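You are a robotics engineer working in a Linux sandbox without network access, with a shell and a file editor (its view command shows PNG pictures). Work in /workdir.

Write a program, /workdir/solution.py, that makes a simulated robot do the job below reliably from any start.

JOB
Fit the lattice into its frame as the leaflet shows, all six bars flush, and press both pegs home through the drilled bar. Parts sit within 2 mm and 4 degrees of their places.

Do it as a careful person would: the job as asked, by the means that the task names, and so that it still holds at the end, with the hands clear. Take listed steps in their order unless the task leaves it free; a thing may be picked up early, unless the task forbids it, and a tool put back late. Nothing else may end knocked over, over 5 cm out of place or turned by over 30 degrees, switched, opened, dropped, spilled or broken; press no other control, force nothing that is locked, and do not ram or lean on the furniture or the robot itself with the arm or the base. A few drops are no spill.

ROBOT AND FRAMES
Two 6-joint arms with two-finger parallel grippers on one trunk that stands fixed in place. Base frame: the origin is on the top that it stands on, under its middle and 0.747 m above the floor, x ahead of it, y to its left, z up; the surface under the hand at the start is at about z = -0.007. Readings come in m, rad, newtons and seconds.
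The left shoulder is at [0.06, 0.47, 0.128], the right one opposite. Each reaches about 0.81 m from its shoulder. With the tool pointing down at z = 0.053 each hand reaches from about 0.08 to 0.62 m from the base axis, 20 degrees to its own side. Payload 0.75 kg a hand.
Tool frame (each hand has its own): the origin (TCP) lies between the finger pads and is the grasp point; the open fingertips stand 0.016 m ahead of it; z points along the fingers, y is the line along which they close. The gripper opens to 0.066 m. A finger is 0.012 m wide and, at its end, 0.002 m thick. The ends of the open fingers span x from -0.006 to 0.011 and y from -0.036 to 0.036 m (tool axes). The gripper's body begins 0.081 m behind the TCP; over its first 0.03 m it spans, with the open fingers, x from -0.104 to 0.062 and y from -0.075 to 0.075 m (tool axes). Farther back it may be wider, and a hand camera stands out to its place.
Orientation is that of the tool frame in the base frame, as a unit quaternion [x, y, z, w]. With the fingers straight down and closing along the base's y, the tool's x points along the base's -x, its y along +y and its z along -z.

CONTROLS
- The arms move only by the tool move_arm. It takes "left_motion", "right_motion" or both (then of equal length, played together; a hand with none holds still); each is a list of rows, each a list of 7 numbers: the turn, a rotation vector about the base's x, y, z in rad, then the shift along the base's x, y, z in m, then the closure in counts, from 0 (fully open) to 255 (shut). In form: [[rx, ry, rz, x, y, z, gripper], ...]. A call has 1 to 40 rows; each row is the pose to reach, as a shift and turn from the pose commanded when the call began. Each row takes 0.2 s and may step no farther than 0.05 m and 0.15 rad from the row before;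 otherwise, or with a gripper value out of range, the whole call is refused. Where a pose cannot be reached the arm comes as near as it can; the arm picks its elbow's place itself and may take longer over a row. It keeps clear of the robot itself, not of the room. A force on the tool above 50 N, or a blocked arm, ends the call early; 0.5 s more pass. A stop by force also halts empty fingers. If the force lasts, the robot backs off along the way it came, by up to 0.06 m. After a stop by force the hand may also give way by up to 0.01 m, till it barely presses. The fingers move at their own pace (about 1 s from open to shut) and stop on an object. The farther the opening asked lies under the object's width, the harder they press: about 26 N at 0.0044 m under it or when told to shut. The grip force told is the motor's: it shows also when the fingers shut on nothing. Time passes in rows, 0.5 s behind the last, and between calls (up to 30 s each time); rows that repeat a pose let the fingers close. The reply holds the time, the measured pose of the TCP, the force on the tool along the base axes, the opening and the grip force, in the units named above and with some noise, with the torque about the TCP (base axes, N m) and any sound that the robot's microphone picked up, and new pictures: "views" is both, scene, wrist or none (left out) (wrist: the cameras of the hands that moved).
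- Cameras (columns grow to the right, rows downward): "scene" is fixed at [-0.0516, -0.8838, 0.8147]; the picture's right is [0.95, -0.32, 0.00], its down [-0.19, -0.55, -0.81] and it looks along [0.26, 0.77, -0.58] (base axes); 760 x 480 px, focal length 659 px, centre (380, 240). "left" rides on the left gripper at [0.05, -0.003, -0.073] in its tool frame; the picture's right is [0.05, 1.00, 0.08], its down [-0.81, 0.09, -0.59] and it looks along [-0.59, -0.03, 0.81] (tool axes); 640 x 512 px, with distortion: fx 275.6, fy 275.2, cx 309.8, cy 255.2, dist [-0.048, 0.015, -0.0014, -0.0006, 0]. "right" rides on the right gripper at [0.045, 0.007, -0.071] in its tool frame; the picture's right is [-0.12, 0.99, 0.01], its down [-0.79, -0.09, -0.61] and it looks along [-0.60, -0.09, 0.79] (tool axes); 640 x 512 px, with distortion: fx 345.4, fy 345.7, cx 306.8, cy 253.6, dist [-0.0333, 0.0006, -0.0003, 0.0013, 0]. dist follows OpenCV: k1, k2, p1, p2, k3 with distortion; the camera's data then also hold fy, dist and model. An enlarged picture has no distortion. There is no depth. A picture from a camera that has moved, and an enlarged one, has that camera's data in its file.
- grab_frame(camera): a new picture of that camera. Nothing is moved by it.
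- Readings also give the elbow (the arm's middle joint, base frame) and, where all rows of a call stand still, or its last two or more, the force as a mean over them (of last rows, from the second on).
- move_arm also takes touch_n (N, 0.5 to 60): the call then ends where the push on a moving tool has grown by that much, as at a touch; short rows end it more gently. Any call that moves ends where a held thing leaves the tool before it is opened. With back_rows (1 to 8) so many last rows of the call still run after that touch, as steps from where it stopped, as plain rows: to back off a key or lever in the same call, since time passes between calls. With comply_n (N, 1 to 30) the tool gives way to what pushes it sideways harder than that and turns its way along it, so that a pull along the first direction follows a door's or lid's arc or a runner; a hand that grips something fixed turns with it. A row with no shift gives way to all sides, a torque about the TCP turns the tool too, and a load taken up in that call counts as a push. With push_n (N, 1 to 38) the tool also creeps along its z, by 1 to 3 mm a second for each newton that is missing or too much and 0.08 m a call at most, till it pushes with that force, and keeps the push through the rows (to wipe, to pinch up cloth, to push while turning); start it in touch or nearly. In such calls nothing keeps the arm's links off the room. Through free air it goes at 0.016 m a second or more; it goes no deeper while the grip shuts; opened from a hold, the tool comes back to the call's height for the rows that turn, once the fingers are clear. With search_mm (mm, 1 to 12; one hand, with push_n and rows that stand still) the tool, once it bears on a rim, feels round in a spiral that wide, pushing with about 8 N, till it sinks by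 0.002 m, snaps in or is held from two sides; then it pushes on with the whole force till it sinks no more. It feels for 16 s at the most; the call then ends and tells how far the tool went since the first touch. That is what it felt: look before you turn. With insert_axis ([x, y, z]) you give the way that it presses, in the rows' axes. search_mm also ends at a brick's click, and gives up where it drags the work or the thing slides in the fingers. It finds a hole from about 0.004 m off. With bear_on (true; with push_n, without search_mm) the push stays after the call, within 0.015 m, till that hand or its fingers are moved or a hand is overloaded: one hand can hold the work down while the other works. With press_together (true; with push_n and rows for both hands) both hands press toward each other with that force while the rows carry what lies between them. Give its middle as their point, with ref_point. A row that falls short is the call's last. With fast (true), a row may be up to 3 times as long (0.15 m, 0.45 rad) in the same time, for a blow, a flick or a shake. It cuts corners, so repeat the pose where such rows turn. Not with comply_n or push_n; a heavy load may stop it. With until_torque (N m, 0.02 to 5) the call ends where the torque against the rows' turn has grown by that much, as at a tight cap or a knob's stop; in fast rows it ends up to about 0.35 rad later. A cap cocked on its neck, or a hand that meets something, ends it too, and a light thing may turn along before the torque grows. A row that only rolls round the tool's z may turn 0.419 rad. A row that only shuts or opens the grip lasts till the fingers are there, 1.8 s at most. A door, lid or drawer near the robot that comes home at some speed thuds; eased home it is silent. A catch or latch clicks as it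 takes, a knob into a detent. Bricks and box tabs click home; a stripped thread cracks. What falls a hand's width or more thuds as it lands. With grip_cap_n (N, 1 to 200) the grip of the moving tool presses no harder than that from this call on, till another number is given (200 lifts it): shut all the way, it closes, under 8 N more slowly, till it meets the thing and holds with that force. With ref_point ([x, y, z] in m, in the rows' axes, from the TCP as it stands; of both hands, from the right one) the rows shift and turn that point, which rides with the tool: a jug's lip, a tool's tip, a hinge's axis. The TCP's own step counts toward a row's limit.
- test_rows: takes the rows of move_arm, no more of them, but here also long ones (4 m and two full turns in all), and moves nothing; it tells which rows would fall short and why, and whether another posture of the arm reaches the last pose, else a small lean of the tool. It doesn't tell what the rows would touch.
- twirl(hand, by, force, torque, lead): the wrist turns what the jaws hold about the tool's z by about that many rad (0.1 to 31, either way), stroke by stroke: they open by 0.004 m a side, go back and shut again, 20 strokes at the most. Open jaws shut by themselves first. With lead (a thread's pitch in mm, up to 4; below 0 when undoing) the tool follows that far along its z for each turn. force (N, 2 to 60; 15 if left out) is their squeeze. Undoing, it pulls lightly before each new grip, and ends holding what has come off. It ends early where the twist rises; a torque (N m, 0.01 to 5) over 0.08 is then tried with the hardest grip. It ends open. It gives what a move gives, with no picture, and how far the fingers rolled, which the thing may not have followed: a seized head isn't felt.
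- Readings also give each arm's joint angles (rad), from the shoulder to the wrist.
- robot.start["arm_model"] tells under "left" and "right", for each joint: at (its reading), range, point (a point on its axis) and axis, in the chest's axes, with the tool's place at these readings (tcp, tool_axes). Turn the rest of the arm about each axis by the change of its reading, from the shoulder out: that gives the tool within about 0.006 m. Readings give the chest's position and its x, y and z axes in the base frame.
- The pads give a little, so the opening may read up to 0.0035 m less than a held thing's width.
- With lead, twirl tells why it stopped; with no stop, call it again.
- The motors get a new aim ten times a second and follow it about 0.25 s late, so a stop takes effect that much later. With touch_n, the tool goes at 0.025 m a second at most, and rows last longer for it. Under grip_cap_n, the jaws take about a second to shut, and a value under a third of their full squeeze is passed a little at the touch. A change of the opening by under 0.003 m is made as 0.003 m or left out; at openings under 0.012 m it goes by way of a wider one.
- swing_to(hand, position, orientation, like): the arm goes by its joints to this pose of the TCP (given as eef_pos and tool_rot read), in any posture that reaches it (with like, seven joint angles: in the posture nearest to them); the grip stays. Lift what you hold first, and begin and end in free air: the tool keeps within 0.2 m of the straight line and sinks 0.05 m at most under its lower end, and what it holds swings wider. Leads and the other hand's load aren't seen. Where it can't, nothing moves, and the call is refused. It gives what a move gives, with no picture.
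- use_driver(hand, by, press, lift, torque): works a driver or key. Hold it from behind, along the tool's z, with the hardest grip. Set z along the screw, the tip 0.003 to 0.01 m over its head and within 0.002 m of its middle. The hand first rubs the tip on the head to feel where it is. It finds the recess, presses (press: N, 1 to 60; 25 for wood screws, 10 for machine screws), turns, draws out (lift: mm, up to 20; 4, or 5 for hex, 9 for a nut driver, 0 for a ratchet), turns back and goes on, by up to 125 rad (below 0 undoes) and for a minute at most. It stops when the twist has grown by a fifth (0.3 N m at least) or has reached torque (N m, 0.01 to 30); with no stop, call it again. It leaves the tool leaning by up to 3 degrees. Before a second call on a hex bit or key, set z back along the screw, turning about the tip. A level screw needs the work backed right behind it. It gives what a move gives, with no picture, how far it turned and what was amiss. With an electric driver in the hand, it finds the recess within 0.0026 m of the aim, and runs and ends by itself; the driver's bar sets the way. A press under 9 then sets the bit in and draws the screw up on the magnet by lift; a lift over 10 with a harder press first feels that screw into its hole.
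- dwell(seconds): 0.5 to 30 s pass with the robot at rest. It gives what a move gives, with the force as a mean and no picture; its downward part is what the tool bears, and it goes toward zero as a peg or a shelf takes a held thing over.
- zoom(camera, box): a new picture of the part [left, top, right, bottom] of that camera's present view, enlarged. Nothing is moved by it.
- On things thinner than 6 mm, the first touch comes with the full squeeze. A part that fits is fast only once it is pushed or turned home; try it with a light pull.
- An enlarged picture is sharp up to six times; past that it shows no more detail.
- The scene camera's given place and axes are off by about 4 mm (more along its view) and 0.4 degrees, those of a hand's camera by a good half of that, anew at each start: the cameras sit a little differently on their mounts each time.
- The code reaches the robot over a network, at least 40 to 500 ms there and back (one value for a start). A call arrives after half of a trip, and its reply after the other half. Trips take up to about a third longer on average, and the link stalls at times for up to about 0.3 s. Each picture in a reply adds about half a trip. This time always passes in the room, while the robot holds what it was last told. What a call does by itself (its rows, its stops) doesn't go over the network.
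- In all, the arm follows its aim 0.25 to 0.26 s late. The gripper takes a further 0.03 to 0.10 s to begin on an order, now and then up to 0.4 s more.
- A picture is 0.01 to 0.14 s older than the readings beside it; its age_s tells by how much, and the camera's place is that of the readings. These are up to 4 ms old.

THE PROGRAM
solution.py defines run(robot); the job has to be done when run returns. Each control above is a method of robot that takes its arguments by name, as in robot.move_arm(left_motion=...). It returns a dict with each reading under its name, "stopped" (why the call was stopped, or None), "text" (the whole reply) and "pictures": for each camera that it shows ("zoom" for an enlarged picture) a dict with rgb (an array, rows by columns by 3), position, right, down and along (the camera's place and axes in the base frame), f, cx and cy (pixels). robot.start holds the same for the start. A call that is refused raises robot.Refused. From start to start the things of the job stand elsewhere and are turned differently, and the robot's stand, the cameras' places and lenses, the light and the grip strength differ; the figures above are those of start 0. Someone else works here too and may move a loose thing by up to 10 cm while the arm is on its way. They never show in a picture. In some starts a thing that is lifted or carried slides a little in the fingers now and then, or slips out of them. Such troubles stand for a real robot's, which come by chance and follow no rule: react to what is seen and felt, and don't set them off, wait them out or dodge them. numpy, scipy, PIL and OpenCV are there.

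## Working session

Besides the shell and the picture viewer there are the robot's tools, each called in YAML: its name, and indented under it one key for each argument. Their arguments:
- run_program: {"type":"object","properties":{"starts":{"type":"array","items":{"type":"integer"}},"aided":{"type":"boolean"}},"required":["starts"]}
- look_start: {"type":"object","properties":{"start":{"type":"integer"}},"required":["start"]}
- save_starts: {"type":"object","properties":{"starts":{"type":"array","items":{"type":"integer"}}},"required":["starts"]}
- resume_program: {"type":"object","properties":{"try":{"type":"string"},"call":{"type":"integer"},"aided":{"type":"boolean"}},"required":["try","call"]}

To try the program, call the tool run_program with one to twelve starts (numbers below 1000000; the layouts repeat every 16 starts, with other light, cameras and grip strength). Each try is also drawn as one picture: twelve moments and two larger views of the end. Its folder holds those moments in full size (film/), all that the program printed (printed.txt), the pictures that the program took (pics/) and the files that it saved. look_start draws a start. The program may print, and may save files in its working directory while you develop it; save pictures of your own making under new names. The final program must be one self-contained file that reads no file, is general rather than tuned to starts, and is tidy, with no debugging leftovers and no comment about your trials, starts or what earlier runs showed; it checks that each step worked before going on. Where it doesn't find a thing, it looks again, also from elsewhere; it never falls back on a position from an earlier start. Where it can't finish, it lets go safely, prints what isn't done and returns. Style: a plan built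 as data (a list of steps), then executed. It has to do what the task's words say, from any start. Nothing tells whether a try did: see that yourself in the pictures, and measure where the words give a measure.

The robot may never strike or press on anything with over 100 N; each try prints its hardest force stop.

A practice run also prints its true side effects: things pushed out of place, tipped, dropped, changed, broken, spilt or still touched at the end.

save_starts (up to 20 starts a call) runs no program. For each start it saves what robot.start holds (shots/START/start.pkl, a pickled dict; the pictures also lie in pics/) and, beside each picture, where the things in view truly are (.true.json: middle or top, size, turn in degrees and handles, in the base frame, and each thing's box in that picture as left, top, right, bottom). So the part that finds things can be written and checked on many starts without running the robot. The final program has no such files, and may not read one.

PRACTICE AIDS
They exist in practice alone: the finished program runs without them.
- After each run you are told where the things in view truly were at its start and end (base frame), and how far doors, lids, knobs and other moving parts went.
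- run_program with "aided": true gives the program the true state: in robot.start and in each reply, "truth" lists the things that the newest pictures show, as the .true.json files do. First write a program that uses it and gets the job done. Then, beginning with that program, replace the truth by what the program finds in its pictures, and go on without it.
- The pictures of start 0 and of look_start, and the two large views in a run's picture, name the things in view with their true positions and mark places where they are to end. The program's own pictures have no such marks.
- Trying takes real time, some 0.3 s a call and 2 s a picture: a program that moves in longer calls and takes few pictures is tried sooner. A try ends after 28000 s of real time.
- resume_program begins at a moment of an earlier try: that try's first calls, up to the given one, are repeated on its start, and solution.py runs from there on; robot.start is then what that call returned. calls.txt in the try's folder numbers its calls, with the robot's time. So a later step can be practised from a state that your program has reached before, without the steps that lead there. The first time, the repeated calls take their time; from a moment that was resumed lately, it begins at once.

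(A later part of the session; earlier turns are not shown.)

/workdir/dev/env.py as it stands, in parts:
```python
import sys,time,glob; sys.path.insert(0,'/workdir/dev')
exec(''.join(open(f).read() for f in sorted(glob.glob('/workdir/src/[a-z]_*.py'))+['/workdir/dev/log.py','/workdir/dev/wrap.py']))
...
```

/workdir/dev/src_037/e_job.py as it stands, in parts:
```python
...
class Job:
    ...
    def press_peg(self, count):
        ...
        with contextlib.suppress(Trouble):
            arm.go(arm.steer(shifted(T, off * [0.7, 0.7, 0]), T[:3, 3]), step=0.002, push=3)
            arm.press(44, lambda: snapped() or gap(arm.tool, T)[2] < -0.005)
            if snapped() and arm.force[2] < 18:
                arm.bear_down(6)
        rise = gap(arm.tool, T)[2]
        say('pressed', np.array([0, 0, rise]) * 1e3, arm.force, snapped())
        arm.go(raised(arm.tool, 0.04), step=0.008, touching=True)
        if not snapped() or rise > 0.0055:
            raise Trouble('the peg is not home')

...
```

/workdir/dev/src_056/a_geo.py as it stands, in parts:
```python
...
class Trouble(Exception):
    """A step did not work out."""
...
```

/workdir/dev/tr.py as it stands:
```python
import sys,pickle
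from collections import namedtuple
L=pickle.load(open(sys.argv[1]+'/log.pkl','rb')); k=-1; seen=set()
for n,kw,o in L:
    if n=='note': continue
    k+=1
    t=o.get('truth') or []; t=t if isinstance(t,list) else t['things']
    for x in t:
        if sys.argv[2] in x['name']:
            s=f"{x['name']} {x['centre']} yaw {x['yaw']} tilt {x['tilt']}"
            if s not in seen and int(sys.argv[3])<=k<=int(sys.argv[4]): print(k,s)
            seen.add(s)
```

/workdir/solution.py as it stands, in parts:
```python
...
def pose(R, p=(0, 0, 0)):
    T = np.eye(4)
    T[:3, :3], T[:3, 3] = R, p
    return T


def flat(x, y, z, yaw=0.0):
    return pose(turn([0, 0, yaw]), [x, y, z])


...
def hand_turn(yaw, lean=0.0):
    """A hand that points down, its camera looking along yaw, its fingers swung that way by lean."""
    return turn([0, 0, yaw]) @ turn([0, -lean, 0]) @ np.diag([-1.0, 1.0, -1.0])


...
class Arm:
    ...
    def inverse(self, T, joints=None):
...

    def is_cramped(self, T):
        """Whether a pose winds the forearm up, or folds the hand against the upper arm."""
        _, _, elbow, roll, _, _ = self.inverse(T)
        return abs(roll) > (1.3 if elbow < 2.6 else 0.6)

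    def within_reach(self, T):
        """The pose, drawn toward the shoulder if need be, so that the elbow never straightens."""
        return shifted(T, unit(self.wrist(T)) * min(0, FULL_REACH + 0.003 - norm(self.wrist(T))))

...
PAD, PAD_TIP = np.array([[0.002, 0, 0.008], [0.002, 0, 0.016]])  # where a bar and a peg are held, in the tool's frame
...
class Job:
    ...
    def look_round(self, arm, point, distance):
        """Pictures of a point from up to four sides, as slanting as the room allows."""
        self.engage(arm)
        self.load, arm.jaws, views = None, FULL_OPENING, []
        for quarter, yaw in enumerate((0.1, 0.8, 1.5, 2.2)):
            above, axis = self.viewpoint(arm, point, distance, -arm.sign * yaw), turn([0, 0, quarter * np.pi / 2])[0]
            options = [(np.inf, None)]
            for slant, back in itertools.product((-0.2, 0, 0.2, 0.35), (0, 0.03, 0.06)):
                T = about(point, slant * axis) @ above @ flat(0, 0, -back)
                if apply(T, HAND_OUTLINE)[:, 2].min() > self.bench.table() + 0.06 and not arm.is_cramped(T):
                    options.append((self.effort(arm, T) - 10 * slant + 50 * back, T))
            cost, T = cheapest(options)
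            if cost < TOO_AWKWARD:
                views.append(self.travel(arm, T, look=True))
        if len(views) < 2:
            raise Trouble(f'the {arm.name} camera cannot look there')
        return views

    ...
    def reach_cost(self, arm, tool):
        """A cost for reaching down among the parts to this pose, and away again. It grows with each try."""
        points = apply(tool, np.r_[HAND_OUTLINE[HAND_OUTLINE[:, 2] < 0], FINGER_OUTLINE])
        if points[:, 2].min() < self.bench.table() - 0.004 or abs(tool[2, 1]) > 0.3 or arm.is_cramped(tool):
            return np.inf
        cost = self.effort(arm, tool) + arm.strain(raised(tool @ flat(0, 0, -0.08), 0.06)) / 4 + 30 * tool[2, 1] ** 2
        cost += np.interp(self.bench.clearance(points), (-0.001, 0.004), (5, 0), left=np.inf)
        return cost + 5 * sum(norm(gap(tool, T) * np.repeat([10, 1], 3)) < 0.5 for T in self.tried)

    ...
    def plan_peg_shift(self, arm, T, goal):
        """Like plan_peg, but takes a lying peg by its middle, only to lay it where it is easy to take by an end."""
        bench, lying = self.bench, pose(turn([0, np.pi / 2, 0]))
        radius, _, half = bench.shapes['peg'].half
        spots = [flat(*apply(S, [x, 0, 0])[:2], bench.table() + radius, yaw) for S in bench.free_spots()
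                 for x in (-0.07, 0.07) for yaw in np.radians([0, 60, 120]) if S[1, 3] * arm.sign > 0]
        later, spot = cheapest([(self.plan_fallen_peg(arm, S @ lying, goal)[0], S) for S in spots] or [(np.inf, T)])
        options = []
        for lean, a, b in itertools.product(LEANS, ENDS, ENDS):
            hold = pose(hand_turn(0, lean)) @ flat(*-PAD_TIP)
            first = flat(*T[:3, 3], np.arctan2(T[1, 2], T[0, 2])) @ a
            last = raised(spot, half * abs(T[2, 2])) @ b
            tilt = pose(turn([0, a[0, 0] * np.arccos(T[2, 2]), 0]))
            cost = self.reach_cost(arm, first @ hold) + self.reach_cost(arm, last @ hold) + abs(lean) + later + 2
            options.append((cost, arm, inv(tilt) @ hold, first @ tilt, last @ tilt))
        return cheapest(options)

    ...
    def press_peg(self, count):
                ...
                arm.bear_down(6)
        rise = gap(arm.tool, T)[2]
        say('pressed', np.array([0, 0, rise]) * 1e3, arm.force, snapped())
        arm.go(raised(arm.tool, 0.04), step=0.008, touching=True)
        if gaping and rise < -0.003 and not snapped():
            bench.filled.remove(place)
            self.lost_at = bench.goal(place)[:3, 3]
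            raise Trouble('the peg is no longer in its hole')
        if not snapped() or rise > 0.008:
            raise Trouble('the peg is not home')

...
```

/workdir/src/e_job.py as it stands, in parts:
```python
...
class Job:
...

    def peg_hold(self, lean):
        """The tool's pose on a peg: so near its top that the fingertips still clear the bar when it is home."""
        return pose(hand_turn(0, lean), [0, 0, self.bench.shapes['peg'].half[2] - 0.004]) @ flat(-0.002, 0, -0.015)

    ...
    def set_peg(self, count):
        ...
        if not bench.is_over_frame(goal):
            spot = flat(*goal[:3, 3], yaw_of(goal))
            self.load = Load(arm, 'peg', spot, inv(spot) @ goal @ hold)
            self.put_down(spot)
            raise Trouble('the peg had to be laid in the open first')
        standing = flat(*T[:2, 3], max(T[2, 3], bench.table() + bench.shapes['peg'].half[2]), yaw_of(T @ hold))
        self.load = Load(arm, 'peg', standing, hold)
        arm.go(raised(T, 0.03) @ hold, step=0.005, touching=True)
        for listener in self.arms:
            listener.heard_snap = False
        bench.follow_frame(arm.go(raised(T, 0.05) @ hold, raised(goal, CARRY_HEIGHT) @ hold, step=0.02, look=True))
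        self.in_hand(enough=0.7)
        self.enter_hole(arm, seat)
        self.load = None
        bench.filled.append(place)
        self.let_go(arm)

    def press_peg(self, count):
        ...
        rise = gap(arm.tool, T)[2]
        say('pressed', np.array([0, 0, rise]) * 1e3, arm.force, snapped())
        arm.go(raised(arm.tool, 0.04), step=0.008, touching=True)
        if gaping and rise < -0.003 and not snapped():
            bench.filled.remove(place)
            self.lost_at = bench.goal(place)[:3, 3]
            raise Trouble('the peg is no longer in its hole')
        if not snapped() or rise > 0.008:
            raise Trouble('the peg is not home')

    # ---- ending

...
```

```bash
cd /workdir && grep -v ' over \|candidate\| way \|holes' runs/059_start6/trace.txt | awk '/TEST DROP/{c++} c>=1' | cut -c1-140 | tail -72 | head -66; python3 dev/tr.py runs/059_start6 'dark peg' 150 400 | tail -22; python3 dev/tr.py runs/059_start13 'dark peg' 235 400 | tail -5
```

```text
196 refound 0.98/1619 [-0.1,0.1,-0.9,0.7,-1.9,-0.1]
201 lost [1.87,1.87,1.86,1.86] [318.5,606.6,-1.9] 90.0
201 plan lost 2.27 left -40.0 [0.39,-0.67,-0.64] [np.float64(2.3), np.float64(inf)] [0.34,0.17,0.01]
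205 lost [1.75,1.75,1.75,1.75] [318.5,606.7,-2.1] 91.0
205 plan lost 2.28 left -40.0 [0.39,-0.67,-0.63] [np.float64(2.3)] [0.34,0.17,0.01]
207 peg 1.00/56 [0.9,1.,0.5,-3.2,6.6,0.]
209 grasp [-1.3,2.5,1.4,0.3,-1.3,4.3]
210 grasp [-1.3,2.5,1.3,-2.6,-2.7,3.1]
211 width 5.9
213 frame 0.86/196 [0.6,-0.2,-0.7,1.2,-0.8,2.1]
213 held 0.93/52 [0.2,0.5,-0.1,10.2,-4.9,-0.]
214 held 0.86/48 [-0.3,0.1,-0.5,16.7,11.3,0.1]
214 frame 0.82/228 [-0.1,0.,0.,0.9,0.5,-0.1]
218 in [0.3,-0.5,-8.3] [0.6,-2.9,2.8] [[-0.77,0.,-0.64,0.01],
[0.02,1.,-0.02,0.],
[0.64,-0.03,-0.77,0.02],
[0.,0.,0.,1.]] [[1.,-0.06,-0.,0.24],
[0.06,1.,-0.,0.16],
[0.,0.,1.,0.01],
[0.,0.,0.,1.]] [0.34,0.17,0.02]
218 held 1.00/34 [-0.2,0.1,-0.5,5.7,3.1,0.]
218 seen [0.6,-0.5,-8.7]
219 in [2.5,-0.8,-14.7] [-2.2,-0.1,10.7] [[-0.77,0.,-0.64,0.01],
[0.02,1.,-0.02,0.],
[0.64,-0.03,-0.77,0.02],
[0.,0.,0.,1.]] [[1.,-0.06,-0.,0.24],
[0.06,1.,-0.,0.16],
[0.,0.,1.,0.01],
[0.,0.,0.,1.]] [0.34,0.17,0.02]
219 held 1.00/28 [-0.1,-0.,-0.3,2.3,1.4,0.]
219 seen [2.6,-0.7,-15.]
220 bear 39.3 [0.1,-0.7,13.4]
221 bear 38.6 [0.,-0.6,16.8]
222 bear 38.1 [-1.1,-2.3,20.4]
223 bear 37.5 [-0.4,0.9,22.2]
224 bear 33.5 [1.3,-3.6,22.]
227 plan press left 0.78 0.0
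228 frame 0.82/565 [0.6,-0.,0.2,-1.5,-1.3,-0.4]
228 dark 0.2
228 peg 0.86/19 [0.1,-0.1,-0.4,6.2,6.9,0.]
229 frame 0.80/514 [0.4,-0.,0.,-0.6,-1.,0.8]
230 above [-0.5,-0.5,11.4,2.5,1.1,4.]
231 above [0.,-0.7,8.,6.4,2.1,4.]
232 above [0.,-0.5,5.1,5.,-0.4,0.2]
234 pressed [0.,0.,-2.3] [-0.6,1.6,17.] True
235 plan peg left 0.43 18.0 [-0.3,-61.3]
236 block 1.00/78 [-0.6,1.5,1.5,-0.5,-2.2,2.7]
236 peg 0.91/31 [0.3,0.2,0.2,-1.5,1.8,-0.]
237 block 0.92/56 [0.6,0.1,-0.9,-0.4,0.7,-1.7]
237 peg 0.94/32 [0.,0.1,0.1,-0.5,0.2,-0.]
239 grasp [0.1,1.6,-0.6,1.1,-4.7,4.5]
240 width 5.7
243 TROUBLE TEST DROP
255 refound 0.91/3199 [-1.6,0.2,0.7,0.9,0.7,-2.2]
260 lost [1.75,1.72,1.58,1.37] [136.9,156.4,19.6] 4.0
260 plan press left 0.0 0.0
261 frame 0.96/220 [0.6,1.,-1.7,-1.9,-2.1,-0.5]
261 dark 0.48
261 peg 0.92/35 [1.,0.3,15.9,-7.,31.8,-0.]
262 frame 0.95/337 [0.,0.4,-0.2,0.2,0.4,0.9]
263 above [-0.6,0.8,10.2,20.6,-0.6,0.2]
264 above [-0.9,0.3,7.1,19.4,-2.2,0.2]
265 above [-0.1,0.4,4.5,19.8,-5.,1.8]
266 pressed [0.,0.,5.8] [-0.8,2.6,21.4] True
269 frame 0.83/1522 [0.1,-1.1,1.,2.,1.1,-0.7]
269 CHECK 0.94/91 [-0.1,-0.1,-0.1,0.,1.5,-0.]
179 dark peg [0.319, 0.609, -0.004] yaw -150.0 tilt 90
211 dark peg [0.319, 0.608, -0.004] yaw -150.0 tilt 90
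212 dark peg [0.321, 0.603, 0.021] yaw -151.0 tilt 90
213 dark peg [0.336, 0.166, 0.07] yaw 103.0 tilt 178
214 dark peg [0.338, 0.166, 0.051] yaw 103.0 tilt 178
215 dark peg [0.338, 0.168, 0.037] yaw 104.0 tilt 178
216 dark peg [0.338, 0.168, 0.035] yaw 104.0 tilt 178
217 dark peg [0.338, 0.167, 0.033] yaw 103.0 tilt 178
218 dark peg [0.339, 0.166, 0.022] yaw 103.0 tilt 178
219 dark peg [0.34, 0.166, 0.017] yaw 103.0 tilt 179
220 dark peg [0.34, 0.166, 0.015] yaw 103.0 tilt 178
222 dark peg [0.34, 0.166, 0.014] yaw 103.0 tilt 177
224 dark peg [0.34, 0.166, 0.01] yaw 102.0 tilt 177
226 dark peg [0.34, 0.166, 0.01] yaw 102.0 tilt 178
234 dark peg [0.34, 0.167, 0.01] yaw 102.0 tilt 179
235 dark peg [0.339, 0.167, 0.01] yaw 102.0 tilt 178
240 dark peg [0.333, 0.473, 0.018] yaw 68.0 tilt 0
241 dark peg [0.332, 0.47, 0.047] yaw 67.0 tilt 0
242 dark peg [0.139, 0.156, 0.079] yaw 7.0 tilt 0
243 dark peg [0.138, 0.155, 0.019] yaw 19.0 tilt 5
266 dark peg [0.138, 0.154, 0.017] yaw 19.0 tilt 8
267 dark peg [0.138, 0.155, 0.019] yaw 19.0 tilt 4
252 dark peg [0.361, 0.032, 0.01] yaw -54.0 tilt 178
253 dark peg [0.36, 0.032, 0.011] yaw -53.0 tilt 178
261 dark peg [0.36, 0.032, 0.01] yaw -53.0 tilt 179
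262 dark peg [0.361, 0.032, 0.01] yaw -53.0 tilt 180
263 dark peg [0.36, 0.033, 0.01] yaw -53.0 tilt 178
```

```bash
cd /workdir && python3 dev/tr.py runs/059_start13 'dark peg' 150 235 | grep '\-0\.1' | tail -2; grep -h pressed runs/04[5-9]*/trace.txt runs/05*/trace.txt | awk '{print $3,$5}' | sed 's/\[0.,0.,//; s/\]//' | sort -n | awk '{a[$2]=a[$2]" "$1} END{for(k in a)print k,a[k]}' | cut -c1-900; cat > /tmp/e4.py <<'E'
import sys; sys.path.insert(0,'/workdir/dev'); from ed import *
sub(J,"""        for listener in self.arms:
            listener.heard_snap = False
""","""        self.forget_snap()
""")
sub(J,"""    def peg_hold(self, lean):""","""    def forget_snap(self):
        for arm in self.arms:
            arm.heard_snap = False

    def peg_hold(self, lean):""")
sub(J,"""            raise Trouble('the peg is not home')
""","""            raise Trouble('the peg is not home')
        self.forget_snap()
""")
E
python3 /tmp/e4.py; grep 'TEST\|plan lost\| lost \|TROUBLE\|grasp\|width' runs/059_start8/trace.txt | awk '/TEST DROP/{c++} c>=2' | sed 's/np.float64//g' | cut -c1-130; grep 'TEST\|plan lost\| lost \|TROUBLE\|grasp\|width' runs/059_start3/trace.txt | awk '/TEST DROP/{c++} c==1' | sed 's/np.float64//g' | cut -c1-110
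```

```text
206 dark peg [0.33, -0.186, 0.01] yaw -38.0 tilt 1
207 dark peg [0.33, -0.186, 0.01] yaw -38.0 tilt 2
True  -3.6 -2.9 -2.5 -2.5 -2.3 -2.3 -2.2 -2.2 -2.1 -2.1 -2. -1.98 -1.86 -1.71 -1.66 -1.57 -1.47 -1.37 -1.27 -1.18 -1.16 -0.97 -0.89 -0.84 -0.8 -0.79 -0.75 -0.74 -0.66 -0.63 -0.58 -0.57 -0.55 -0.55 -0.55 -0.54 -0.49 -0.46 -0.46 -0.43 -0.35 -0.29 -0.14 -0.1 -0.08 -0.07 -0.03 0.1 0.13 0.16 0.31 0.33 0.39 0.4 0.46 0.5 0.56 0.56 0.9 0.98 0.99 1. 1.42 1.42 1.6 1.6 2.1 2.3 5.8
False  -11.4 -10.1 -5.8 -5.7 -5.6 -5.3 -5.3 30.8 43.9 146.
263 TROUBLE TEST DROP
280 lost [1.8,1.79,1.78,1.54] [332.6,44.7,2.2] 91.0
280 plan lost 2.87 left 50.0 [-0.06,-0.65,-0.75] [(2.9), (inf)] [0.32,0.,0.02]
284 lost [1.73,1.72,1.72,1.7] [332.7,44.,2.5] 87.0
284 plan lost 4.41 left 85.0 [-0.02,-0.14,-0.99] [(inf), (4.4)] [0.4,0.06,0.]
288 grasp [-2.7,-0.5,-0.4,-8.7,1.7,-3.3]
289 width 6.7
298 TROUBLE the peg had to be laid in the open first
318 lost [1.79,1.79,1.79,1.78] [400.1,56.,1.6] 90.0
318 plan lost 4.53 left 82.0 [0.14,0.,-0.99] [(inf), (inf), (4.5), (7.1)] [0.4,0.06,0.]
322 lost [1.76,1.76,1.74,1.74] [400.2,56.,2.1] 93.0
322 plan lost 4.54 left -85.0 [0.14,0.,-0.99] [(inf), (4.5)] [0.4,0.06,0.]
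326 grasp [-1.3,-0.2,-0.9,4.1,-9.5,0.3]
327 width 6.7
336 TROUBLE the peg had to be laid in the open first
356 lost [1.74,1.74,1.73,1.72] [400.8,55.4,1.5] 89.0
356 plan lost 5.95 left -75.0 [0.28,0.,-0.96] [(inf), (inf), (5.9), (inf)] [0.48,0.1,0.]
360 lost [1.8,1.79,1.79,1.79] [400.7,55.6,2.] 93.0
360 plan lost 5.92 left 77.0 [0.28,0.,-0.96] [(inf), (5.9)] [0.48,0.1,0.01]
364 grasp [-0.5,1.,-1.3,2.5,1.7,3.2]
365 width 6.7
374 TROUBLE the peg had to be laid in the open first
394 lost [1.78,1.77,1.76,1.72] [476.5,99.1,1.4] 90.0
394 plan lost 6.24 left 67.0 [0.39,-0.01,-0.92] [(inf), (inf), (6.2), (inf)] [0.48,0.1,0.]
398 lost [1.78,1.76,1.76,1.75] [475.8,99.5,2.2] 91.0
398 plan lost 2.82 left 50.0 [0.65,0.,-0.76] [(2.8)] [0.32,0.,0.02]
402 grasp [0.6,-1.2,0.8,-4.6,-2.1,5.8]
403 width 6.7
129 TROUBLE TEST DROP
146 lost [1.79,1.79,1.78,1.78] [345.4,168.9,-0.8] 88.0
146 plan lost 4.47 left 88.0 [-0.,-0.,-1.] [(16.4), (inf), (4.5), (10.1)] [0.09,0.23,-0.]
150 lost [1.8,1.8,1.8,1.8] [345.4,169.1,-0.3] 91.0
150 plan lost 4.47 left 89.0 [0.,-0.,-1.] [(14.9), (4.5)] [0.09,0.23,-0.]
154 grasp [-0.07,-0.79,0.39,-1.72,0.68,0.51]
155 width 6.1
156 TROUBLE the left arm stopped: stopped in row 3 (left hand): the held thing left the tool; the commanded po
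176 lost [1.8,1.8,1.8,1.8] [361.,168.4,-0.2] 89.0
176 plan lost 5.17 left 89.0 [0.,-0.,-1.] [(22.5), (inf), (5.2), (inf)] [0.09,0.23,-0.]
180 lost [1.81,1.81,1.81,1.81] [360.8,168.6,-0.6] 91.0
180 plan lost 5.18 left -89.0 [0.,0.,-1.] [(13.7), (5.2)] [0.09,0.23,-0.]
185 grasp [0.6,-1.3,1.,-4.5,-6.5,-3.6]
186 width 0.0
186 TROUBLE the hand has no proper grip on the peg
206 lost [1.86,1.86,1.86,1.86] [361.6,168.6,-0.6] 91.0
206 plan lost 9.52 left 89.0 [0.,-0.,-1.] [(23.7), (inf), (9.5), (inf)] [0.09,0.23,-0.]
210 lost [1.83,1.83,1.83,1.83] [361.5,168.5,-0.7] 91.0
210 plan lost 9.51 left 89.0 [0.,0.,-1.] [(23.5), (9.5)] [0.09,0.23,-0.]
214 grasp [-1.,0.2,0.5,-3.1,0.6,4.]
215 width 0.0
215 TROUBLE the hand has no proper grip on the peg
234 lost [1.79,1.79,1.79,1.78] [360.7,169.,-0.4] 90.0
234 plan lost 10.16 left -90.0 [-0.,0.,-1.] [(23.9), (inf), (10.2), (inf)] [0.09,0.23,-0.]
238 lost [1.72,1.72,1.72,1.72] [360.6,169.1,-1.] 89.0
238 plan lost 10.17 left 89.0 [0.,0.,-1.] [(23.8), (10.2)] [0.09,0.23,-0.]
243 grasp [-1.54,-1.5,-0.55,-0.14,0.08,-1.95]
244 width 6.8
253 TROUBLE the peg had to be laid in the open first
273 lost [1.77,1.76,1.76,1.76] [91.6,230.8,-0.1] 89.0
273 plan lost 1.74 right -40.0 [-0.38,0.67,-0.63] [(2.4), (1.7)] [0.35,-0.12,0.01]
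278 lost [1.8,1.79,1.74,1.68] [93.1,232.5,-2.7] 90.0
278 plan lost 1.83 right -40.0 [-0.39,0.66,-0.65] [(1.8)] [0.35,-0.12,0.01]
282 grasp [0.3,0.,1.5,1.7,3.9,1.6]
283 width 6.8
316 grasp [-0.1,-0.4,0.4,-5.3,-4.5,-6.8]
317 width 6.8
```

```bash
cd /workdir && cat > /tmp/e5.py <<'E'
import sys; sys.path.insert(0,'/workdir/dev'); from ed import *
sub(J,"rise > 0.008","rise > 0.005")
sub(J,"hold = pose(hand_turn(0, lean)) @ flat(*-PAD_TIP)","hold = pose(hand_turn(0, lean), [0, 0, -0.0015]) @ flat(*-PAD_TIP)")
cut(C,"    def is_cramped(self, T):","    def within_reach",'''    def cramp(self, T):
        """How far a pose winds the forearm up, or folds the hand against the upper arm; 1 is too far."""
        _, _, elbow, roll, _, _ = self.inverse(T)
        return abs(roll) / (1.3 if elbow < 2.6 else 0.6)

''')
sub(J,"and not arm.is_cramped(T):","and arm.cramp(T) < 1:")
sub(J,"or arm.is_cramped(tool):","or arm.cramp(tool) >= 1:")
sub(J,"(5, 0), left=np.inf)\n","(5, 0), left=np.inf) + 2 * arm.cramp(tool) ** 4\n")
E
python3 /tmp/e5.py; python3 dev/final.py; python3 -m py_compile solution.py; grep -n "heard_snap\|forget_snap" solution.py
```

```text
1846 lines; long: []
499:        self.jaws, self.heard_snap = FULL_OPENING, False
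513:        self.heard_snap |= 'snap' in str(reply.get('heard'))
1543:    def forget_snap(self):
1545:            arm.heard_snap = False
1695:                    arm.press(36, lambda: arm.heard_snap or foot()[2] < -bench.height - 0.004)
1724:        self.forget_snap()
1735:            return any(arm.heard_snap for arm in self.arms)
1769:        self.forget_snap()
```

run_program:
  starts: [172,173,174,175,176,177,178,179,180,181,182,183]

```text
start 172: the program ran to its end; ended at 583 s after 218 calls; force stops 0; side effects: none; picture: runs/060_start172/film.png
truly, at the start (base frame, m): lattice frame middle [0.251, 0.0, 0.004], turned 93.0 degrees; pale lattice bar middle [0.507, -0.277, 0.004], turned -164.0 degrees; pale lattice bar middle [0.33, -0.194, 0.004], turned 7.0 degrees; pale lattice bar middle [0.177, 0.267, 0.004], turned 7.0 degrees; brown lattice bar middle [0.278, 0.153, 0.004], turned 178.0 degrees; drilled lattice bar middle [0.261, 0.228, 0.004], turned -164.0 degrees; brown lattice bar middle [0.354, -0.235, 0.004], turned 13.0 degrees; dark peg middle [0.273, 0.341, 0.019], turned 44.0 degrees; lattice leaflet middle [0.559, 0.053, 0.135], turned -81.0 degrees; peg block middle [0.254, 0.348, 0.002], turned -19.0 degrees; brass spacer middle [0.388, -0.416, 0.003], turned -89.0 degrees; brass spacer middle [0.295, -0.45, 0.003], turned -79.0 degrees
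truly, at the end (base frame, m): lattice frame middle [0.247, 0.001, 0.004], turned 93.0 degrees; pale lattice bar middle [0.25, -0.054, 0.004], turned -177.0 degrees; pale lattice bar middle [0.247, 0.001, 0.004], turned 3.0 degrees; pale lattice bar middle [0.244, 0.056, 0.004], turned 3.0 degrees; brown lattice bar middle [0.302, 0.004, 0.004], turned 93.0 degrees; drilled lattice bar middle [0.247, 0.001, 0.004], turned 93.0 degrees; brown lattice bar middle [0.192, -0.002, 0.004], turned 93.0 degrees; dark peg middle [0.24, 0.113, 0.011], turned 11.0 degrees; brass spacer middle [0.295, -0.45, 0.003], turned -79.0 degrees; peg block middle [0.252, 0.35, 0.002], turned -20.0 degrees; brass spacer middle [0.388, -0.416, 0.003], turned -89.0 degrees; red wedge middle [0.216, 0.634, 0.021], turned -54.0 degrees; short rail blank middle [0.285, -0.64, 0.004], turned -85.0 degrees; guide bar middle [0.492, -0.572, -0.001], turned -73.0 degrees; dowel block middle [0.031, 0.63, 0.003], turned 12.0 degrees
Trying to fit the first pale bar: the pale bar is not where it was
All steps are done.

start 173: the program ran to its end; ended at 543 s after 190 calls; force stops 0; side effects: none; picture: runs/060_start173/film.png
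truly, at the start (base frame, m): lattice frame middle [0.344, -0.08, 0.003], turned -98.0 degrees; pale lattice bar middle [0.353, 0.131, 0.003], turned 178.0 degrees; pale lattice bar middle [0.378, -0.255, 0.003], turned 178.0 degrees; pale lattice bar middle [0.372, 0.167, 0.003], turned -2.0 degrees; brown lattice bar middle [0.342, 0.079, 0.003], turned -5.0 degrees; drilled lattice bar middle [0.28, -0.391, 0.003], turned 167.0 degrees; brown lattice bar middle [0.227, -0.31, 0.003], turned 3.0 degrees; dark peg middle [0.302, 0.256, 0.018], turned 55.0 degrees; dark peg middle [0.336, 0.233, 0.018], turned 121.0 degrees; peg block middle [0.319, 0.244, 0.001], turned -33.0 degrees; brass spacer middle [0.279, -0.438, 0.002], turned -56.0 degrees; brass spacer middle [0.363, -0.46, 0.002], turned -145.0 degrees; lattice leaflet middle [0.633, -0.138, 0.132], turned -96.0 degrees
truly, at the end (base frame, m): lattice frame middle [0.34, -0.079, 0.003], turned -98.0 degrees; pale lattice bar middle [0.34, -0.079, 0.003], turned 172.0 degrees; pale lattice bar middle [0.333, -0.133, 0.003], turned 172.0 degrees; pale lattice bar middle [0.348, -0.025, 0.003], turned -8.0 degrees; brown lattice bar middle [0.286, -0.072, 0.003], turned -98.0 degrees; drilled lattice bar middle [0.34, -0.079, 0.003], turned -98.0 degrees; brown lattice bar middle [0.394, -0.087, 0.003], turned 82.0 degrees; dark peg middle [0.355, 0.03, 0.01], turned 48.0 degrees; dark peg middle [0.325, -0.188, 0.01], turned 48.0 degrees; brass spacer middle [0.279, -0.438, 0.002], turned -56.0 degrees; trial dowel middle [0.302, 0.541, 0.019], turned -107.0 degrees; trial dowel middle [0.267, 0.551, 0.019], turned -107.0 degrees; trial dowel middle [0.233, 0.562, 0.019], turned -107.0 degrees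; brass spacer middle [0.363, -0.46, 0.002], turned -145.0 degrees; trial dowel middle [0.312, 0.576, 0.019], turned -107.0 degrees; trial dowel middle [0.278, 0.586, 0.019], turned -107.0 degrees
All steps are done.

start 174: the program ran to its end; ended at 489 s after 184 calls; force stops 0; side effects: none; picture: runs/060_start174/film.png
truly, at the start (base frame, m): lattice frame middle [0.205, 0.001, 0.007], turned 6.0 degrees; pale lattice bar middle [0.309, 0.179, 0.007], turned 1.0 degrees; pale lattice bar middle [0.328, 0.239, 0.007], turned 11.0 degrees; pale lattice bar middle [0.291, -0.293, 0.007], turned -162.0 degrees; brown lattice bar middle [0.282, 0.305, 0.007], turned 12.0 degrees; drilled lattice bar middle [0.341, -0.153, 0.007], turned 7.0 degrees; brown lattice bar middle [0.204, -0.218, 0.007], turned 14.0 degrees; dark peg middle [0.268, 0.381, 0.023], turned 40.0 degrees; dark peg middle [0.31, 0.378, 0.023], turned 102.0 degrees; lattice leaflet middle [0.588, 0.036, 0.127], turned -85.0 degrees; peg block middle [0.289, 0.38, 0.005], turned -4.0 degrees; brass spacer middle [0.274, -0.348, 0.007], turned -93.0 degrees; brass spacer middle [0.336, -0.345, 0.007], turned -74.0 degrees
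truly, at the end (base frame, m): lattice frame middle [0.206, -0.002, 0.007], turned 6.0 degrees; pale lattice bar middle [0.206, -0.002, 0.007], turned -84.0 degrees; pale lattice bar middle [0.263, 0.004, 0.007], turned -84.0 degrees; pale lattice bar middle [0.15, -0.007, 0.007], turned -84.0 degrees; brown lattice bar middle [0.201, 0.054, 0.007], turned 6.0 degrees; drilled lattice bar middle [0.207, -0.002, 0.007], turned 6.0 degrees; brown lattice bar middle [0.212, -0.058, 0.007], turned 6.0 degrees; dark peg middle [0.093, -0.013, 0.015], turned -12.0 degrees; peg block middle [0.285, 0.382, 0.005], turned -6.0 degrees; brass spacer middle [0.274, -0.348, 0.007], turned -93.0 degrees; brass spacer middle [0.336, -0.345, 0.007], turned -74.0 degrees; short rail blank middle [0.293, -0.586, 0.006], turned -90.0 degrees; red wedge middle [0.231, 0.692, 0.021], turned -110.0 degrees; guide bar middle [0.489, -0.556, 0.002], turned -95.0 degrees; dowel block middle [0.092, 0.673, 0.006], turned -29.0 degrees; drill jig leaflet middle [0.648, -0.542, 0.127], turned -85.0 degrees
All steps are done.

start 175: the program ran to its end; ended at 475 s after 176 calls; force stops 0; side effects: none; picture: runs/060_start175/film.png
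truly, at the start (base frame, m): lattice frame middle [0.221, 0.021, 0.003], turned 95.0 degrees; pale lattice bar middle [0.275, 0.185, 0.003], turned 1.0 degrees; pale lattice bar middle [0.229, 0.23, 0.003], turned 11.0 degrees; pale lattice bar middle [0.435, 0.408, 0.003], turned 171.0 degrees; brown lattice bar middle [0.337, -0.298, 0.003], turned -6.0 degrees; drilled lattice bar middle [0.311, -0.151, 0.003], turned 172.0 degrees; brown lattice bar middle [0.303, -0.23, 0.003], turned 9.0 degrees; dark peg middle [0.352, 0.307, 0.02], turned -40.0 degrees; dark peg middle [0.384, 0.334, 0.02], turned 57.0 degrees; peg block middle [0.368, 0.321, 0.002], turned 40.0 degrees; lattice leaflet middle [0.557, 0.042, 0.117], turned -85.0 degrees; brass spacer middle [0.304, -0.373, 0.004], turned -48.0 degrees; brass spacer middle [0.251, -0.39, 0.004], turned -113.0 degrees
truly, at the end (base frame, m): lattice frame middle [0.22, 0.018, 0.003], turned 94.0 degrees; pale lattice bar middle [0.225, -0.038, 0.003], turned 4.0 degrees; pale lattice bar middle [0.221, 0.018, 0.003], turned 4.0 degrees; pale lattice bar middle [0.216, 0.075, 0.003], turned -176.0 degrees; brown lattice bar middle [0.164, 0.014, 0.003], turned 94.0 degrees; drilled lattice bar middle [0.221, 0.019, 0.003], turned -86.0 degrees; brown lattice bar middle [0.277, 0.022, 0.003], turned 94.0 degrees; dark peg middle [0.229, -0.096, 0.011], turned -116.0 degrees; dark peg middle [0.212, 0.133, 0.011], turned 66.0 degrees; brass spacer middle [0.251, -0.39, 0.004], turned -113.0 degrees; brass spacer middle [0.304, -0.373, 0.004], turned -48.0 degrees; peg block middle [0.368, 0.321, 0.002], turned 40.0 degrees; short rail blank middle [0.208, -0.634, 0.002], turned -57.0 degrees; red wedge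 middle [0.209, 0.682, 0.021], turned -131.0 degrees; guide bar middle [0.451, -0.574, 0.0], turned -88.0 degrees; drill jig leaflet middle [0.607, -0.546, 0.117], turned -85.0 degrees
All steps are done.

start 176: the program ran to its end; ended at 499 s after 206 calls; force stops 0; side effects: none; picture: runs/060_start176/film.png
truly, at the start (base frame, m): lattice frame middle [0.301, 0.055, 0.004], turned -91.0 degrees; pale lattice bar middle [0.205, 0.239, 0.004], turned 23.0 degrees; pale lattice bar middle [0.256, -0.146, 0.004], turned 175.0 degrees; pale lattice bar middle [0.269, -0.096, 0.004], turned -1.0 degrees; brown lattice bar middle [0.307, 0.315, 0.004], turned 4.0 degrees; drilled lattice bar middle [0.189, -0.224, 0.004], turned 2.0 degrees; brown lattice bar middle [0.282, 0.52, 0.004], turned -24.0 degrees; dark peg middle [0.232, 0.367, 0.018], turned -95.0 degrees; guide bar middle [0.412, -0.486, 0.0], turned -104.0 degrees; drill jig leaflet middle [0.575, -0.534, 0.124], turned -90.0 degrees; brass spacer middle [0.317, -0.294, 0.005], turned -135.0 degrees; peg block middle [0.213, 0.372, 0.002], turned -14.0 degrees; red wedge middle [0.283, 0.737, 0.022], turned -111.0 degrees
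truly, at the end (base frame, m): lattice frame middle [0.301, 0.053, 0.004], turned -92.0 degrees; pale lattice bar middle [0.303, 0.104, 0.004], turned -2.0 degrees; pale lattice bar middle [0.299, 0.001, 0.004], turned 178.0 degrees; pale lattice bar middle [0.301, 0.053, 0.004], turned -2.0 degrees; brown lattice bar middle [0.353, 0.051, 0.004], turned -92.0 degrees; drilled lattice bar middle [0.301, 0.053, 0.004], turned 88.0 degrees; brown lattice bar middle [0.25, 0.054, 0.004], turned -92.0 degrees; dark peg middle [0.304, 0.158, 0.011], turned 115.0 degrees; dark peg middle [0.297, -0.052, 0.011], turned -138.0 degrees; peg block middle [0.212, 0.374, 0.002], turned -16.0 degrees; brass spacer middle [0.195, -0.323, 0.005], turned -114.0 degrees; brass spacer middle [0.317, -0.294, 0.005], turned -135.0 degrees; guide bar middle [0.412, -0.486, 0.0], turned -104.0 degrees; short rail blank middle [0.186, -0.601, 0.003], turned -124.0 degrees; drill jig leaflet middle [0.575, -0.534, 0.124], turned -90.0 degrees; red wedge middle [0.283, 0.737, 0.022], turned -111.0 degrees
All steps are done.

start 177: the program ran to its end; ended at 507 s after 190 calls; force stops 0; side effects: none; picture: runs/060_start177/film.png
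truly, at the start (base frame, m): lattice frame middle [0.248, 0.004, 0.002], turned -95.0 degrees; pale lattice bar middle [0.29, 0.164, 0.002], turned 1.0 degrees; pale lattice bar middle [0.284, 0.236, 0.002], turned 10.0 degrees; pale lattice bar middle [0.214, -0.246, 0.002], turned -171.0 degrees; brown lattice bar middle [0.234, -0.19, 0.002], turned 7.0 degrees; drilled lattice bar middle [0.441, 0.405, 0.002], turned -171.0 degrees; brown lattice bar middle [0.288, -0.322, 0.002], turned -11.0 degrees; dark peg middle [0.384, 0.331, 0.018], turned 115.0 degrees; dark peg middle [0.425, 0.34, 0.018], turned -25.0 degrees; peg block middle [0.404, 0.336, 0.0], turned 13.0 degrees; lattice leaflet middle [0.571, -0.005, 0.128], turned -91.0 degrees; brass spacer middle [0.356, -0.392, 0.002], turned -143.0 degrees; brass spacer middle [0.239, -0.386, 0.002], turned -35.0 degrees
truly, at the end (base frame, m): lattice frame middle [0.247, 0.003, 0.002], turned -94.0 degrees; pale lattice bar middle [0.247, 0.003, 0.002], turned -4.0 degrees; pale lattice bar middle [0.251, 0.059, 0.002], turned -4.0 degrees; pale lattice bar middle [0.243, -0.053, 0.002], turned 176.0 degrees; brown lattice bar middle [0.191, 0.007, 0.002], turned 86.0 degrees; drilled lattice bar middle [0.247, 0.003, 0.002], turned 86.0 degrees; brown lattice bar middle [0.303, -0.001, 0.002], turned 86.0 degrees; dark peg middle [0.239, -0.11, 0.01], turned 64.0 degrees; dark peg middle [0.255, 0.115, 0.01], turned -13.0 degrees; brass spacer middle [0.239, -0.386, 0.002], turned -35.0 degrees; brass spacer middle [0.356, -0.392, 0.002], turned -143.0 degrees; short rail blank middle [0.206, -0.618, 0.002], turned -117.0 degrees; peg block middle [0.403, 0.335, 0.0], turned 13.0 degrees; red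 wedge middle [0.305, 0.661, 0.019], turned -135.0 degrees; guide bar middle [0.409, -0.618, -0.002], turned -99.0 degrees; dowel block middle [0.091, 0.675, 0.001], turned 25.0 degrees
All steps are done.

start 178: the program ran to its end; ended at 489 s after 186 calls; force stops 0; side effects: none; picture: runs/060_start178/film.png
truly, at the start (base frame, m): lattice frame middle [0.251, 0.013, 0.008], turned -72.0 degrees; pale lattice bar middle [0.22, 0.18, 0.008], turned 18.0 degrees; pale lattice bar middle [0.412, -0.248, 0.008], turned -175.0 degrees; pale lattice bar middle [0.31, -0.179, 0.008], turned 9.0 degrees; brown lattice bar middle [0.203, 0.233, 0.008], turned 22.0 degrees; drilled lattice bar middle [0.301, -0.131, 0.008], turned 14.0 degrees; brown lattice bar middle [0.065, 0.272, 0.008], turned -176.0 degrees; dark peg middle [0.206, 0.359, 0.024], turned -152.0 degrees; dark peg middle [0.246, 0.363, 0.024], turned -109.0 degrees; lattice leaflet middle [0.552, 0.051, 0.136], turned -77.0 degrees; peg block middle [0.226, 0.361, 0.006], turned 6.0 degrees; brass spacer middle [0.297, -0.304, 0.007], turned -90.0 degrees; brass spacer middle [0.389, -0.32, 0.007], turned -124.0 degrees; red wedge middle [0.116, 0.617, 0.023], turned -73.0 degrees
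truly, at the end (base frame, m): lattice frame middle [0.247, 0.015, 0.008], turned -73.0 degrees; pale lattice bar middle [0.231, 0.067, 0.008], turned 17.0 degrees; pale lattice bar middle [0.264, -0.037, 0.008], turned -163.0 degrees; pale lattice bar middle [0.248, 0.015, 0.008], turned 17.0 degrees; brown lattice bar middle [0.195, -0.002, 0.008], turned -73.0 degrees; drilled lattice bar middle [0.247, 0.015, 0.008], turned 107.0 degrees; brown lattice bar middle [0.3, 0.031, 0.008], turned 107.0 degrees; dark peg middle [0.28, -0.09, 0.015], turned 178.0 degrees; dark peg middle [0.214, 0.121, 0.015], turned -151.0 degrees; peg block middle [0.226, 0.363, 0.006], turned 6.0 degrees; brass spacer middle [0.297, -0.304, 0.007], turned -90.0 degrees; short rail blank middle [0.263, -0.595, 0.008], turned -95.0 degrees; brass spacer middle [0.389, -0.32, 0.007], turned -124.0 degrees; red wedge middle [0.116, 0.617, 0.023], turned -73.0 degrees; guide bar middle [0.476, -0.517, 0.004], turned -78.0 degrees; dowel block middle [-0.039, 0.619, 0.006], turned 27.0 degrees
All steps are done.

start 179: the program ran to its end; ended at 507 s after 190 calls; force stops 0; side effects: none; picture: runs/060_start179/film.png
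truly, at the start (base frame, m): lattice frame middle [0.317, -0.006, 0.007], turned -77.0 degrees; pale lattice bar middle [0.28, -0.187, 0.007], turned -166.0 degrees; pale lattice bar middle [0.418, -0.249, 0.007], turned 13.0 degrees; pale lattice bar middle [0.298, 0.222, 0.007], turned -164.0 degrees; brown lattice bar middle [0.291, 0.157, 0.007], turned -162.0 degrees; drilled lattice bar middle [0.154, 0.241, 0.007], turned -174.0 degrees; brown lattice bar middle [0.46, -0.197, 0.007], turned 10.0 degrees; dark peg middle [0.298, 0.322, 0.023], turned 45.0 degrees; dark peg middle [0.337, 0.338, 0.023], turned 135.0 degrees; lattice leaflet middle [0.585, 0.108, 0.133], turned -79.0 degrees; peg block middle [0.317, 0.33, 0.005], turned 22.0 degrees; brass spacer middle [0.379, -0.327, 0.006], turned -83.0 degrees; brass spacer middle [0.445, -0.322, 0.006], turned -108.0 degrees
truly, at the end (base frame, m): lattice frame middle [0.313, -0.005, 0.007], turned -75.0 degrees; pale lattice bar middle [0.314, -0.004, 0.007], turned -165.0 degrees; pale lattice bar middle [0.328, -0.059, 0.007], turned 15.0 degrees; pale lattice bar middle [0.299, 0.051, 0.007], turned -165.0 degrees; brown lattice bar middle [0.369, 0.01, 0.007], turned 105.0 degrees; drilled lattice bar middle [0.314, -0.004, 0.007], turned 105.0 degrees; brown lattice bar middle [0.259, -0.019, 0.007], turned 105.0 degrees; dark peg middle [0.284, 0.107, 0.015], turned 20.0 degrees; dark peg middle [0.343, -0.116, 0.015], turned 47.0 degrees; peg block middle [0.317, 0.332, 0.005], turned 23.0 degrees; brass spacer middle [0.379, -0.327, 0.006], turned -83.0 degrees; short rail blank middle [0.283, -0.619, 0.007], turned -88.0 degrees; brass spacer middle [0.445, -0.322, 0.006], turned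 -108.0 degrees; guide bar middle [0.582, -0.586, 0.003], turned -73.0 degrees
All steps are done.

start 180: the program ran to its end; ended at 577 s after 197 calls; force stops 0; side effects: none; picture: runs/060_start180/film.png
truly, at the start (base frame, m): lattice frame middle [0.21, 0.007, 0.003], turned 98.0 degrees; pale lattice bar middle [0.281, -0.143, 0.003], turned -172.0 degrees; pale lattice bar middle [0.34, -0.278, 0.003], turned -155.0 degrees; pale lattice bar middle [0.195, 0.191, 0.003], turned 7.0 degrees; brown lattice bar middle [0.342, 0.328, 0.003], turned -170.0 degrees; drilled lattice bar middle [0.234, 0.231, 0.003], turned -170.0 degrees; brown lattice bar middle [0.311, -0.204, 0.003], turned 16.0 degrees; dark peg middle [0.1, 0.305, 0.018], turned -60.0 degrees; dark peg middle [0.139, 0.307, 0.018], turned -72.0 degrees; lattice leaflet middle [0.495, 0.089, 0.122], turned -79.0 degrees; brass spacer middle [0.373, -0.333, 0.003], turned -86.0 degrees; peg block middle [0.12, 0.306, 0.002], turned 2.0 degrees; brass spacer middle [0.26, -0.388, 0.003], turned -108.0 degrees
truly, at the end (base frame, m): lattice frame middle [0.209, 0.015, 0.003], turned 99.0 degrees; pale lattice bar middle [0.209, 0.015, 0.003], turned -171.0 degrees; pale lattice bar middle [0.218, -0.037, 0.003], turned -171.0 degrees; pale lattice bar middle [0.201, 0.067, 0.003], turned 9.0 degrees; brown lattice bar middle [0.261, 0.023, 0.003], turned 99.0 degrees; drilled lattice bar middle [0.209, 0.015, 0.003], turned 99.0 degrees; brown lattice bar middle [0.157, 0.006, 0.003], turned 99.0 degrees; dark peg middle [0.191, 0.121, 0.011], turned -53.0 degrees; dark peg middle [0.226, -0.091, 0.011], turned -86.0 degrees; brass spacer middle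 [0.26, -0.388, 0.003], turned -108.0 degrees; short rail blank middle [0.218, -0.564, 0.004], turned -105.0 degrees; brass spacer middle [0.373, -0.333, 0.003], turned -86.0 degrees; peg block middle [0.121, 0.307, 0.002], turned 2.0 degrees; guide bar middle [0.508, -0.529, 0.0], turned -84.0 degrees; drill jig leaflet middle [0.637, -0.512, 0.122], turned -80.0 degrees; bush block middle [0.394, -0.781, 0.002], turned 10.0 degrees
Trying to fit the second pale bar: the pale bar is not where it was
All steps are done.

start 181: the program ran to its end; ended at 509 s after 181 calls; force stops 0; side effects: none; picture: runs/060_start181/film.png
truly, at the start (base frame, m): lattice frame middle [0.325, -0.03, 0.009], turned -16.0 degrees; pale lattice bar middle [0.319, -0.359, 0.009], turned 177.0 degrees; pale lattice bar middle [0.33, 0.357, 0.009], turned -164.0 degrees; pale lattice bar middle [0.331, 0.179, 0.009], turned -6.0 degrees; brown lattice bar middle [0.338, -0.237, 0.009], turned -13.0 degrees; drilled lattice bar middle [0.273, -0.286, 0.009], turned 1.0 degrees; brown lattice bar middle [0.359, 0.137, 0.009], turned -5.0 degrees; dark peg middle [0.277, 0.271, 0.025], turned 60.0 degrees; dark peg middle [0.316, 0.277, 0.025], turned -94.0 degrees; peg block middle [0.297, 0.274, 0.008], turned 10.0 degrees; lattice leaflet middle [0.607, -0.022, 0.121], turned -97.0 degrees; red wedge middle [0.289, 0.597, 0.027], turned -76.0 degrees
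truly, at the end (base frame, m): lattice frame middle [0.325, -0.035, 0.009], turned -16.0 degrees; pale lattice bar middle [0.376, -0.049, 0.009], turned -106.0 degrees; pale lattice bar middle [0.273, -0.02, 0.009], turned 74.0 degrees; pale lattice bar middle [0.325, -0.035, 0.009], turned -106.0 degrees; brown lattice bar middle [0.31, -0.086, 0.009], turned -15.0 degrees; drilled lattice bar middle [0.324, -0.034, 0.009], turned -16.0 degrees; brown lattice bar middle [0.339, 0.017, 0.009], turned -15.0 degrees; dark peg middle [0.22, -0.005, 0.017], turned 32.0 degrees; dark peg middle [0.429, -0.064, 0.017], turned -144.0 degrees; brass spacer middle [0.194, -0.404, 0.008], turned -113.0 degrees; brass spacer middle [0.36, -0.438, 0.008], turned -51.0 degrees; red wedge middle [0.289, 0.597, 0.027], turned -76.0 degrees; peg block middle [0.296, 0.275, 0.008], turned 10.0 degrees; trial dowel middle [0.167, 0.61, 0.024], turned -69.0 degrees; trial dowel middle [0.135, 0.597, 0.024], turned -69.0 degrees; dowel block middle [0.161, 0.625, 0.008], turned 21.0 degrees
All steps are done.

start 182: the program ran to its end; ended at 1125 s after 384 calls; force stops 0; side effects: none; picture: runs/060_start182/film.png
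truly, at the start (base frame, m): lattice frame middle [0.234, 0.168, 0.003], turned -176.0 degrees; pale lattice bar middle [0.319, 0.313, 0.003], turned 4.0 degrees; pale lattice bar middle [0.257, 0.59, 0.003], turned 20.0 degrees; pale lattice bar middle [0.277, -0.05, 0.003], turned 176.0 degrees; brown lattice bar middle [0.321, -0.124, 0.003], turned 8.0 degrees; drilled lattice bar middle [0.287, -0.183, 0.003], turned -180.0 degrees; brown lattice bar middle [0.349, 0.379, 0.003], turned 4.0 degrees; dark peg middle [0.298, 0.467, 0.018], turned 22.0 degrees; dark peg middle [0.335, 0.47, 0.018], turned 69.0 degrees; guide bar middle [0.48, -0.445, 0.001], turned -88.0 degrees; short rail blank middle [0.264, -0.393, 0.003], turned -90.0 degrees; bush block middle [0.408, -0.663, 0.003], turned 7.0 degrees; brass spacer middle [0.345, -0.267, 0.004], turned -131.0 degrees; drill jig leaflet middle [0.659, -0.402, 0.128], turned -82.0 degrees; brass spacer middle [0.41, -0.245, 0.004], turned -46.0 degrees; peg block middle [0.317, 0.469, 0.002], turned 4.0 degrees
truly, at the end (base frame, m): lattice frame middle [0.43, 0.41, 0.013], turned 141.0 degrees; pale lattice bar middle [0.43, 0.41, 0.013], turned -129.0 degrees; pale lattice bar middle [0.468, 0.378, 0.008], turned -129.0 degrees; pale lattice bar middle [0.391, 0.442, 0.018], turned 51.0 degrees; brown lattice bar middle [0.398, 0.371, 0.013], turned -39.0 degrees; drilled lattice bar middle [0.43, 0.41, 0.014], turned 141.0 degrees; brown lattice bar middle [0.462, 0.449, 0.013], turned -39.0 degrees; dark peg middle [0.508, 0.346, 0.011], turned -45.0 degrees; short rail blank middle [0.264, -0.393, 0.003], turned -90.0 degrees; peg block middle [0.33, 0.47, 0.002], turned -1.0 degrees; brass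 spacer middle [0.345, -0.267, 0.004], turned -131.0 degrees; guide bar middle [0.48, -0.445, 0.001], turned -88.0 degrees; brass spacer middle [0.41, -0.245, 0.004], turned -46.0 degrees; bush block middle [0.408, -0.663, 0.003], turned 7.0 degrees; red wedge middle [0.18, 0.744, 0.018], turned -75.0 degrees; drill jig leaflet middle [0.659, -0.402, 0.128], turned -82.0 degrees
Trying to fit the drilled bar: the drilled bar is not where it was
Trying to set the second peg: the frame is not where it was
Trying to set the second peg: the fallen peg is out of reach
Trying to set the second peg: the peg is not where it was
Trying to set the second peg: no loose peg is seen
Trying to set the second peg: no loose peg is seen
Trying to set the second peg: no loose peg is seen
Trying to set the second peg: the hand has no proper grip on the peg
Trying to set the second peg: the frame is not seen
Trying to set the second peg: the fallen peg is out of reach
Not done: set the second peg; press the second peg home; check that all bars are flush

start 183: the program ran to its end; ended at 573 s after 197 calls; force stops 0; side effects: none; picture: runs/060_start183/film.png
truly, at the start (base frame, m): lattice frame middle [0.317, 0.042, 0.007], turned -82.0 degrees; pale lattice bar middle [0.356, 0.414, 0.007], turned 22.0 degrees; pale lattice bar middle [0.301, 0.257, 0.007], turned 6.0 degrees; pale lattice bar middle [0.295, -0.219, 0.007], turned -176.0 degrees; brown lattice bar middle [0.32, -0.118, 0.007], turned 5.0 degrees; drilled lattice bar middle [0.346, -0.176, 0.007], turned -3.0 degrees; brown lattice bar middle [0.297, 0.219, 0.007], turned -177.0 degrees; dark peg middle [0.145, 0.344, 0.024], turned -48.0 degrees; dark peg middle [0.187, 0.341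, 0.024], turned 171.0 degrees; peg block middle [0.166, 0.343, 0.006], turned -4.0 degrees; lattice leaflet middle [0.591, -0.001, 0.132], turned -86.0 degrees; brass spacer middle [0.375, -0.306, 0.006], turned -113.0 degrees; brass spacer middle [0.285, -0.376, 0.006], turned -67.0 degrees
truly, at the end (base frame, m): lattice frame middle [0.319, 0.038, 0.007], turned -82.0 degrees; pale lattice bar middle [0.311, 0.094, 0.007], turned 8.0 degrees; pale lattice bar middle [0.319, 0.038, 0.007], turned 8.0 degrees; pale lattice bar middle [0.327, -0.019, 0.007], turned -172.0 degrees; brown lattice bar middle [0.263, 0.03, 0.007], turned 98.0 degrees; drilled lattice bar middle [0.319, 0.038, 0.007], turned 98.0 degrees; brown lattice bar middle [0.375, 0.046, 0.007], turned 98.0 degrees; dark peg middle [0.303, 0.152, 0.015], turned -42.0 degrees; dark peg middle [0.334, -0.076, 0.015], turned 157.0 degrees; brass spacer middle [0.285, -0.376, 0.006], turned -67.0 degrees; peg block middle [0.165, 0.344, 0.006], turned -5.0 degrees; short rail blank middle [0.262, -0.575, 0.006], turned -51.0 degrees; brass spacer middle [0.375, -0.306, 0.006], turned -113.0 degrees; guide bar middle [0.507, -0.47, 0.003], turned -86.0 degrees; bush block middle [0.412, -0.768, 0.005], turned 7.0 degrees; drill jig leaflet middle [0.668, -0.511, 0.132], turned -83.0 degrees
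Trying to fit the third pale bar: the pale bar is not where it was
All steps are done.
```

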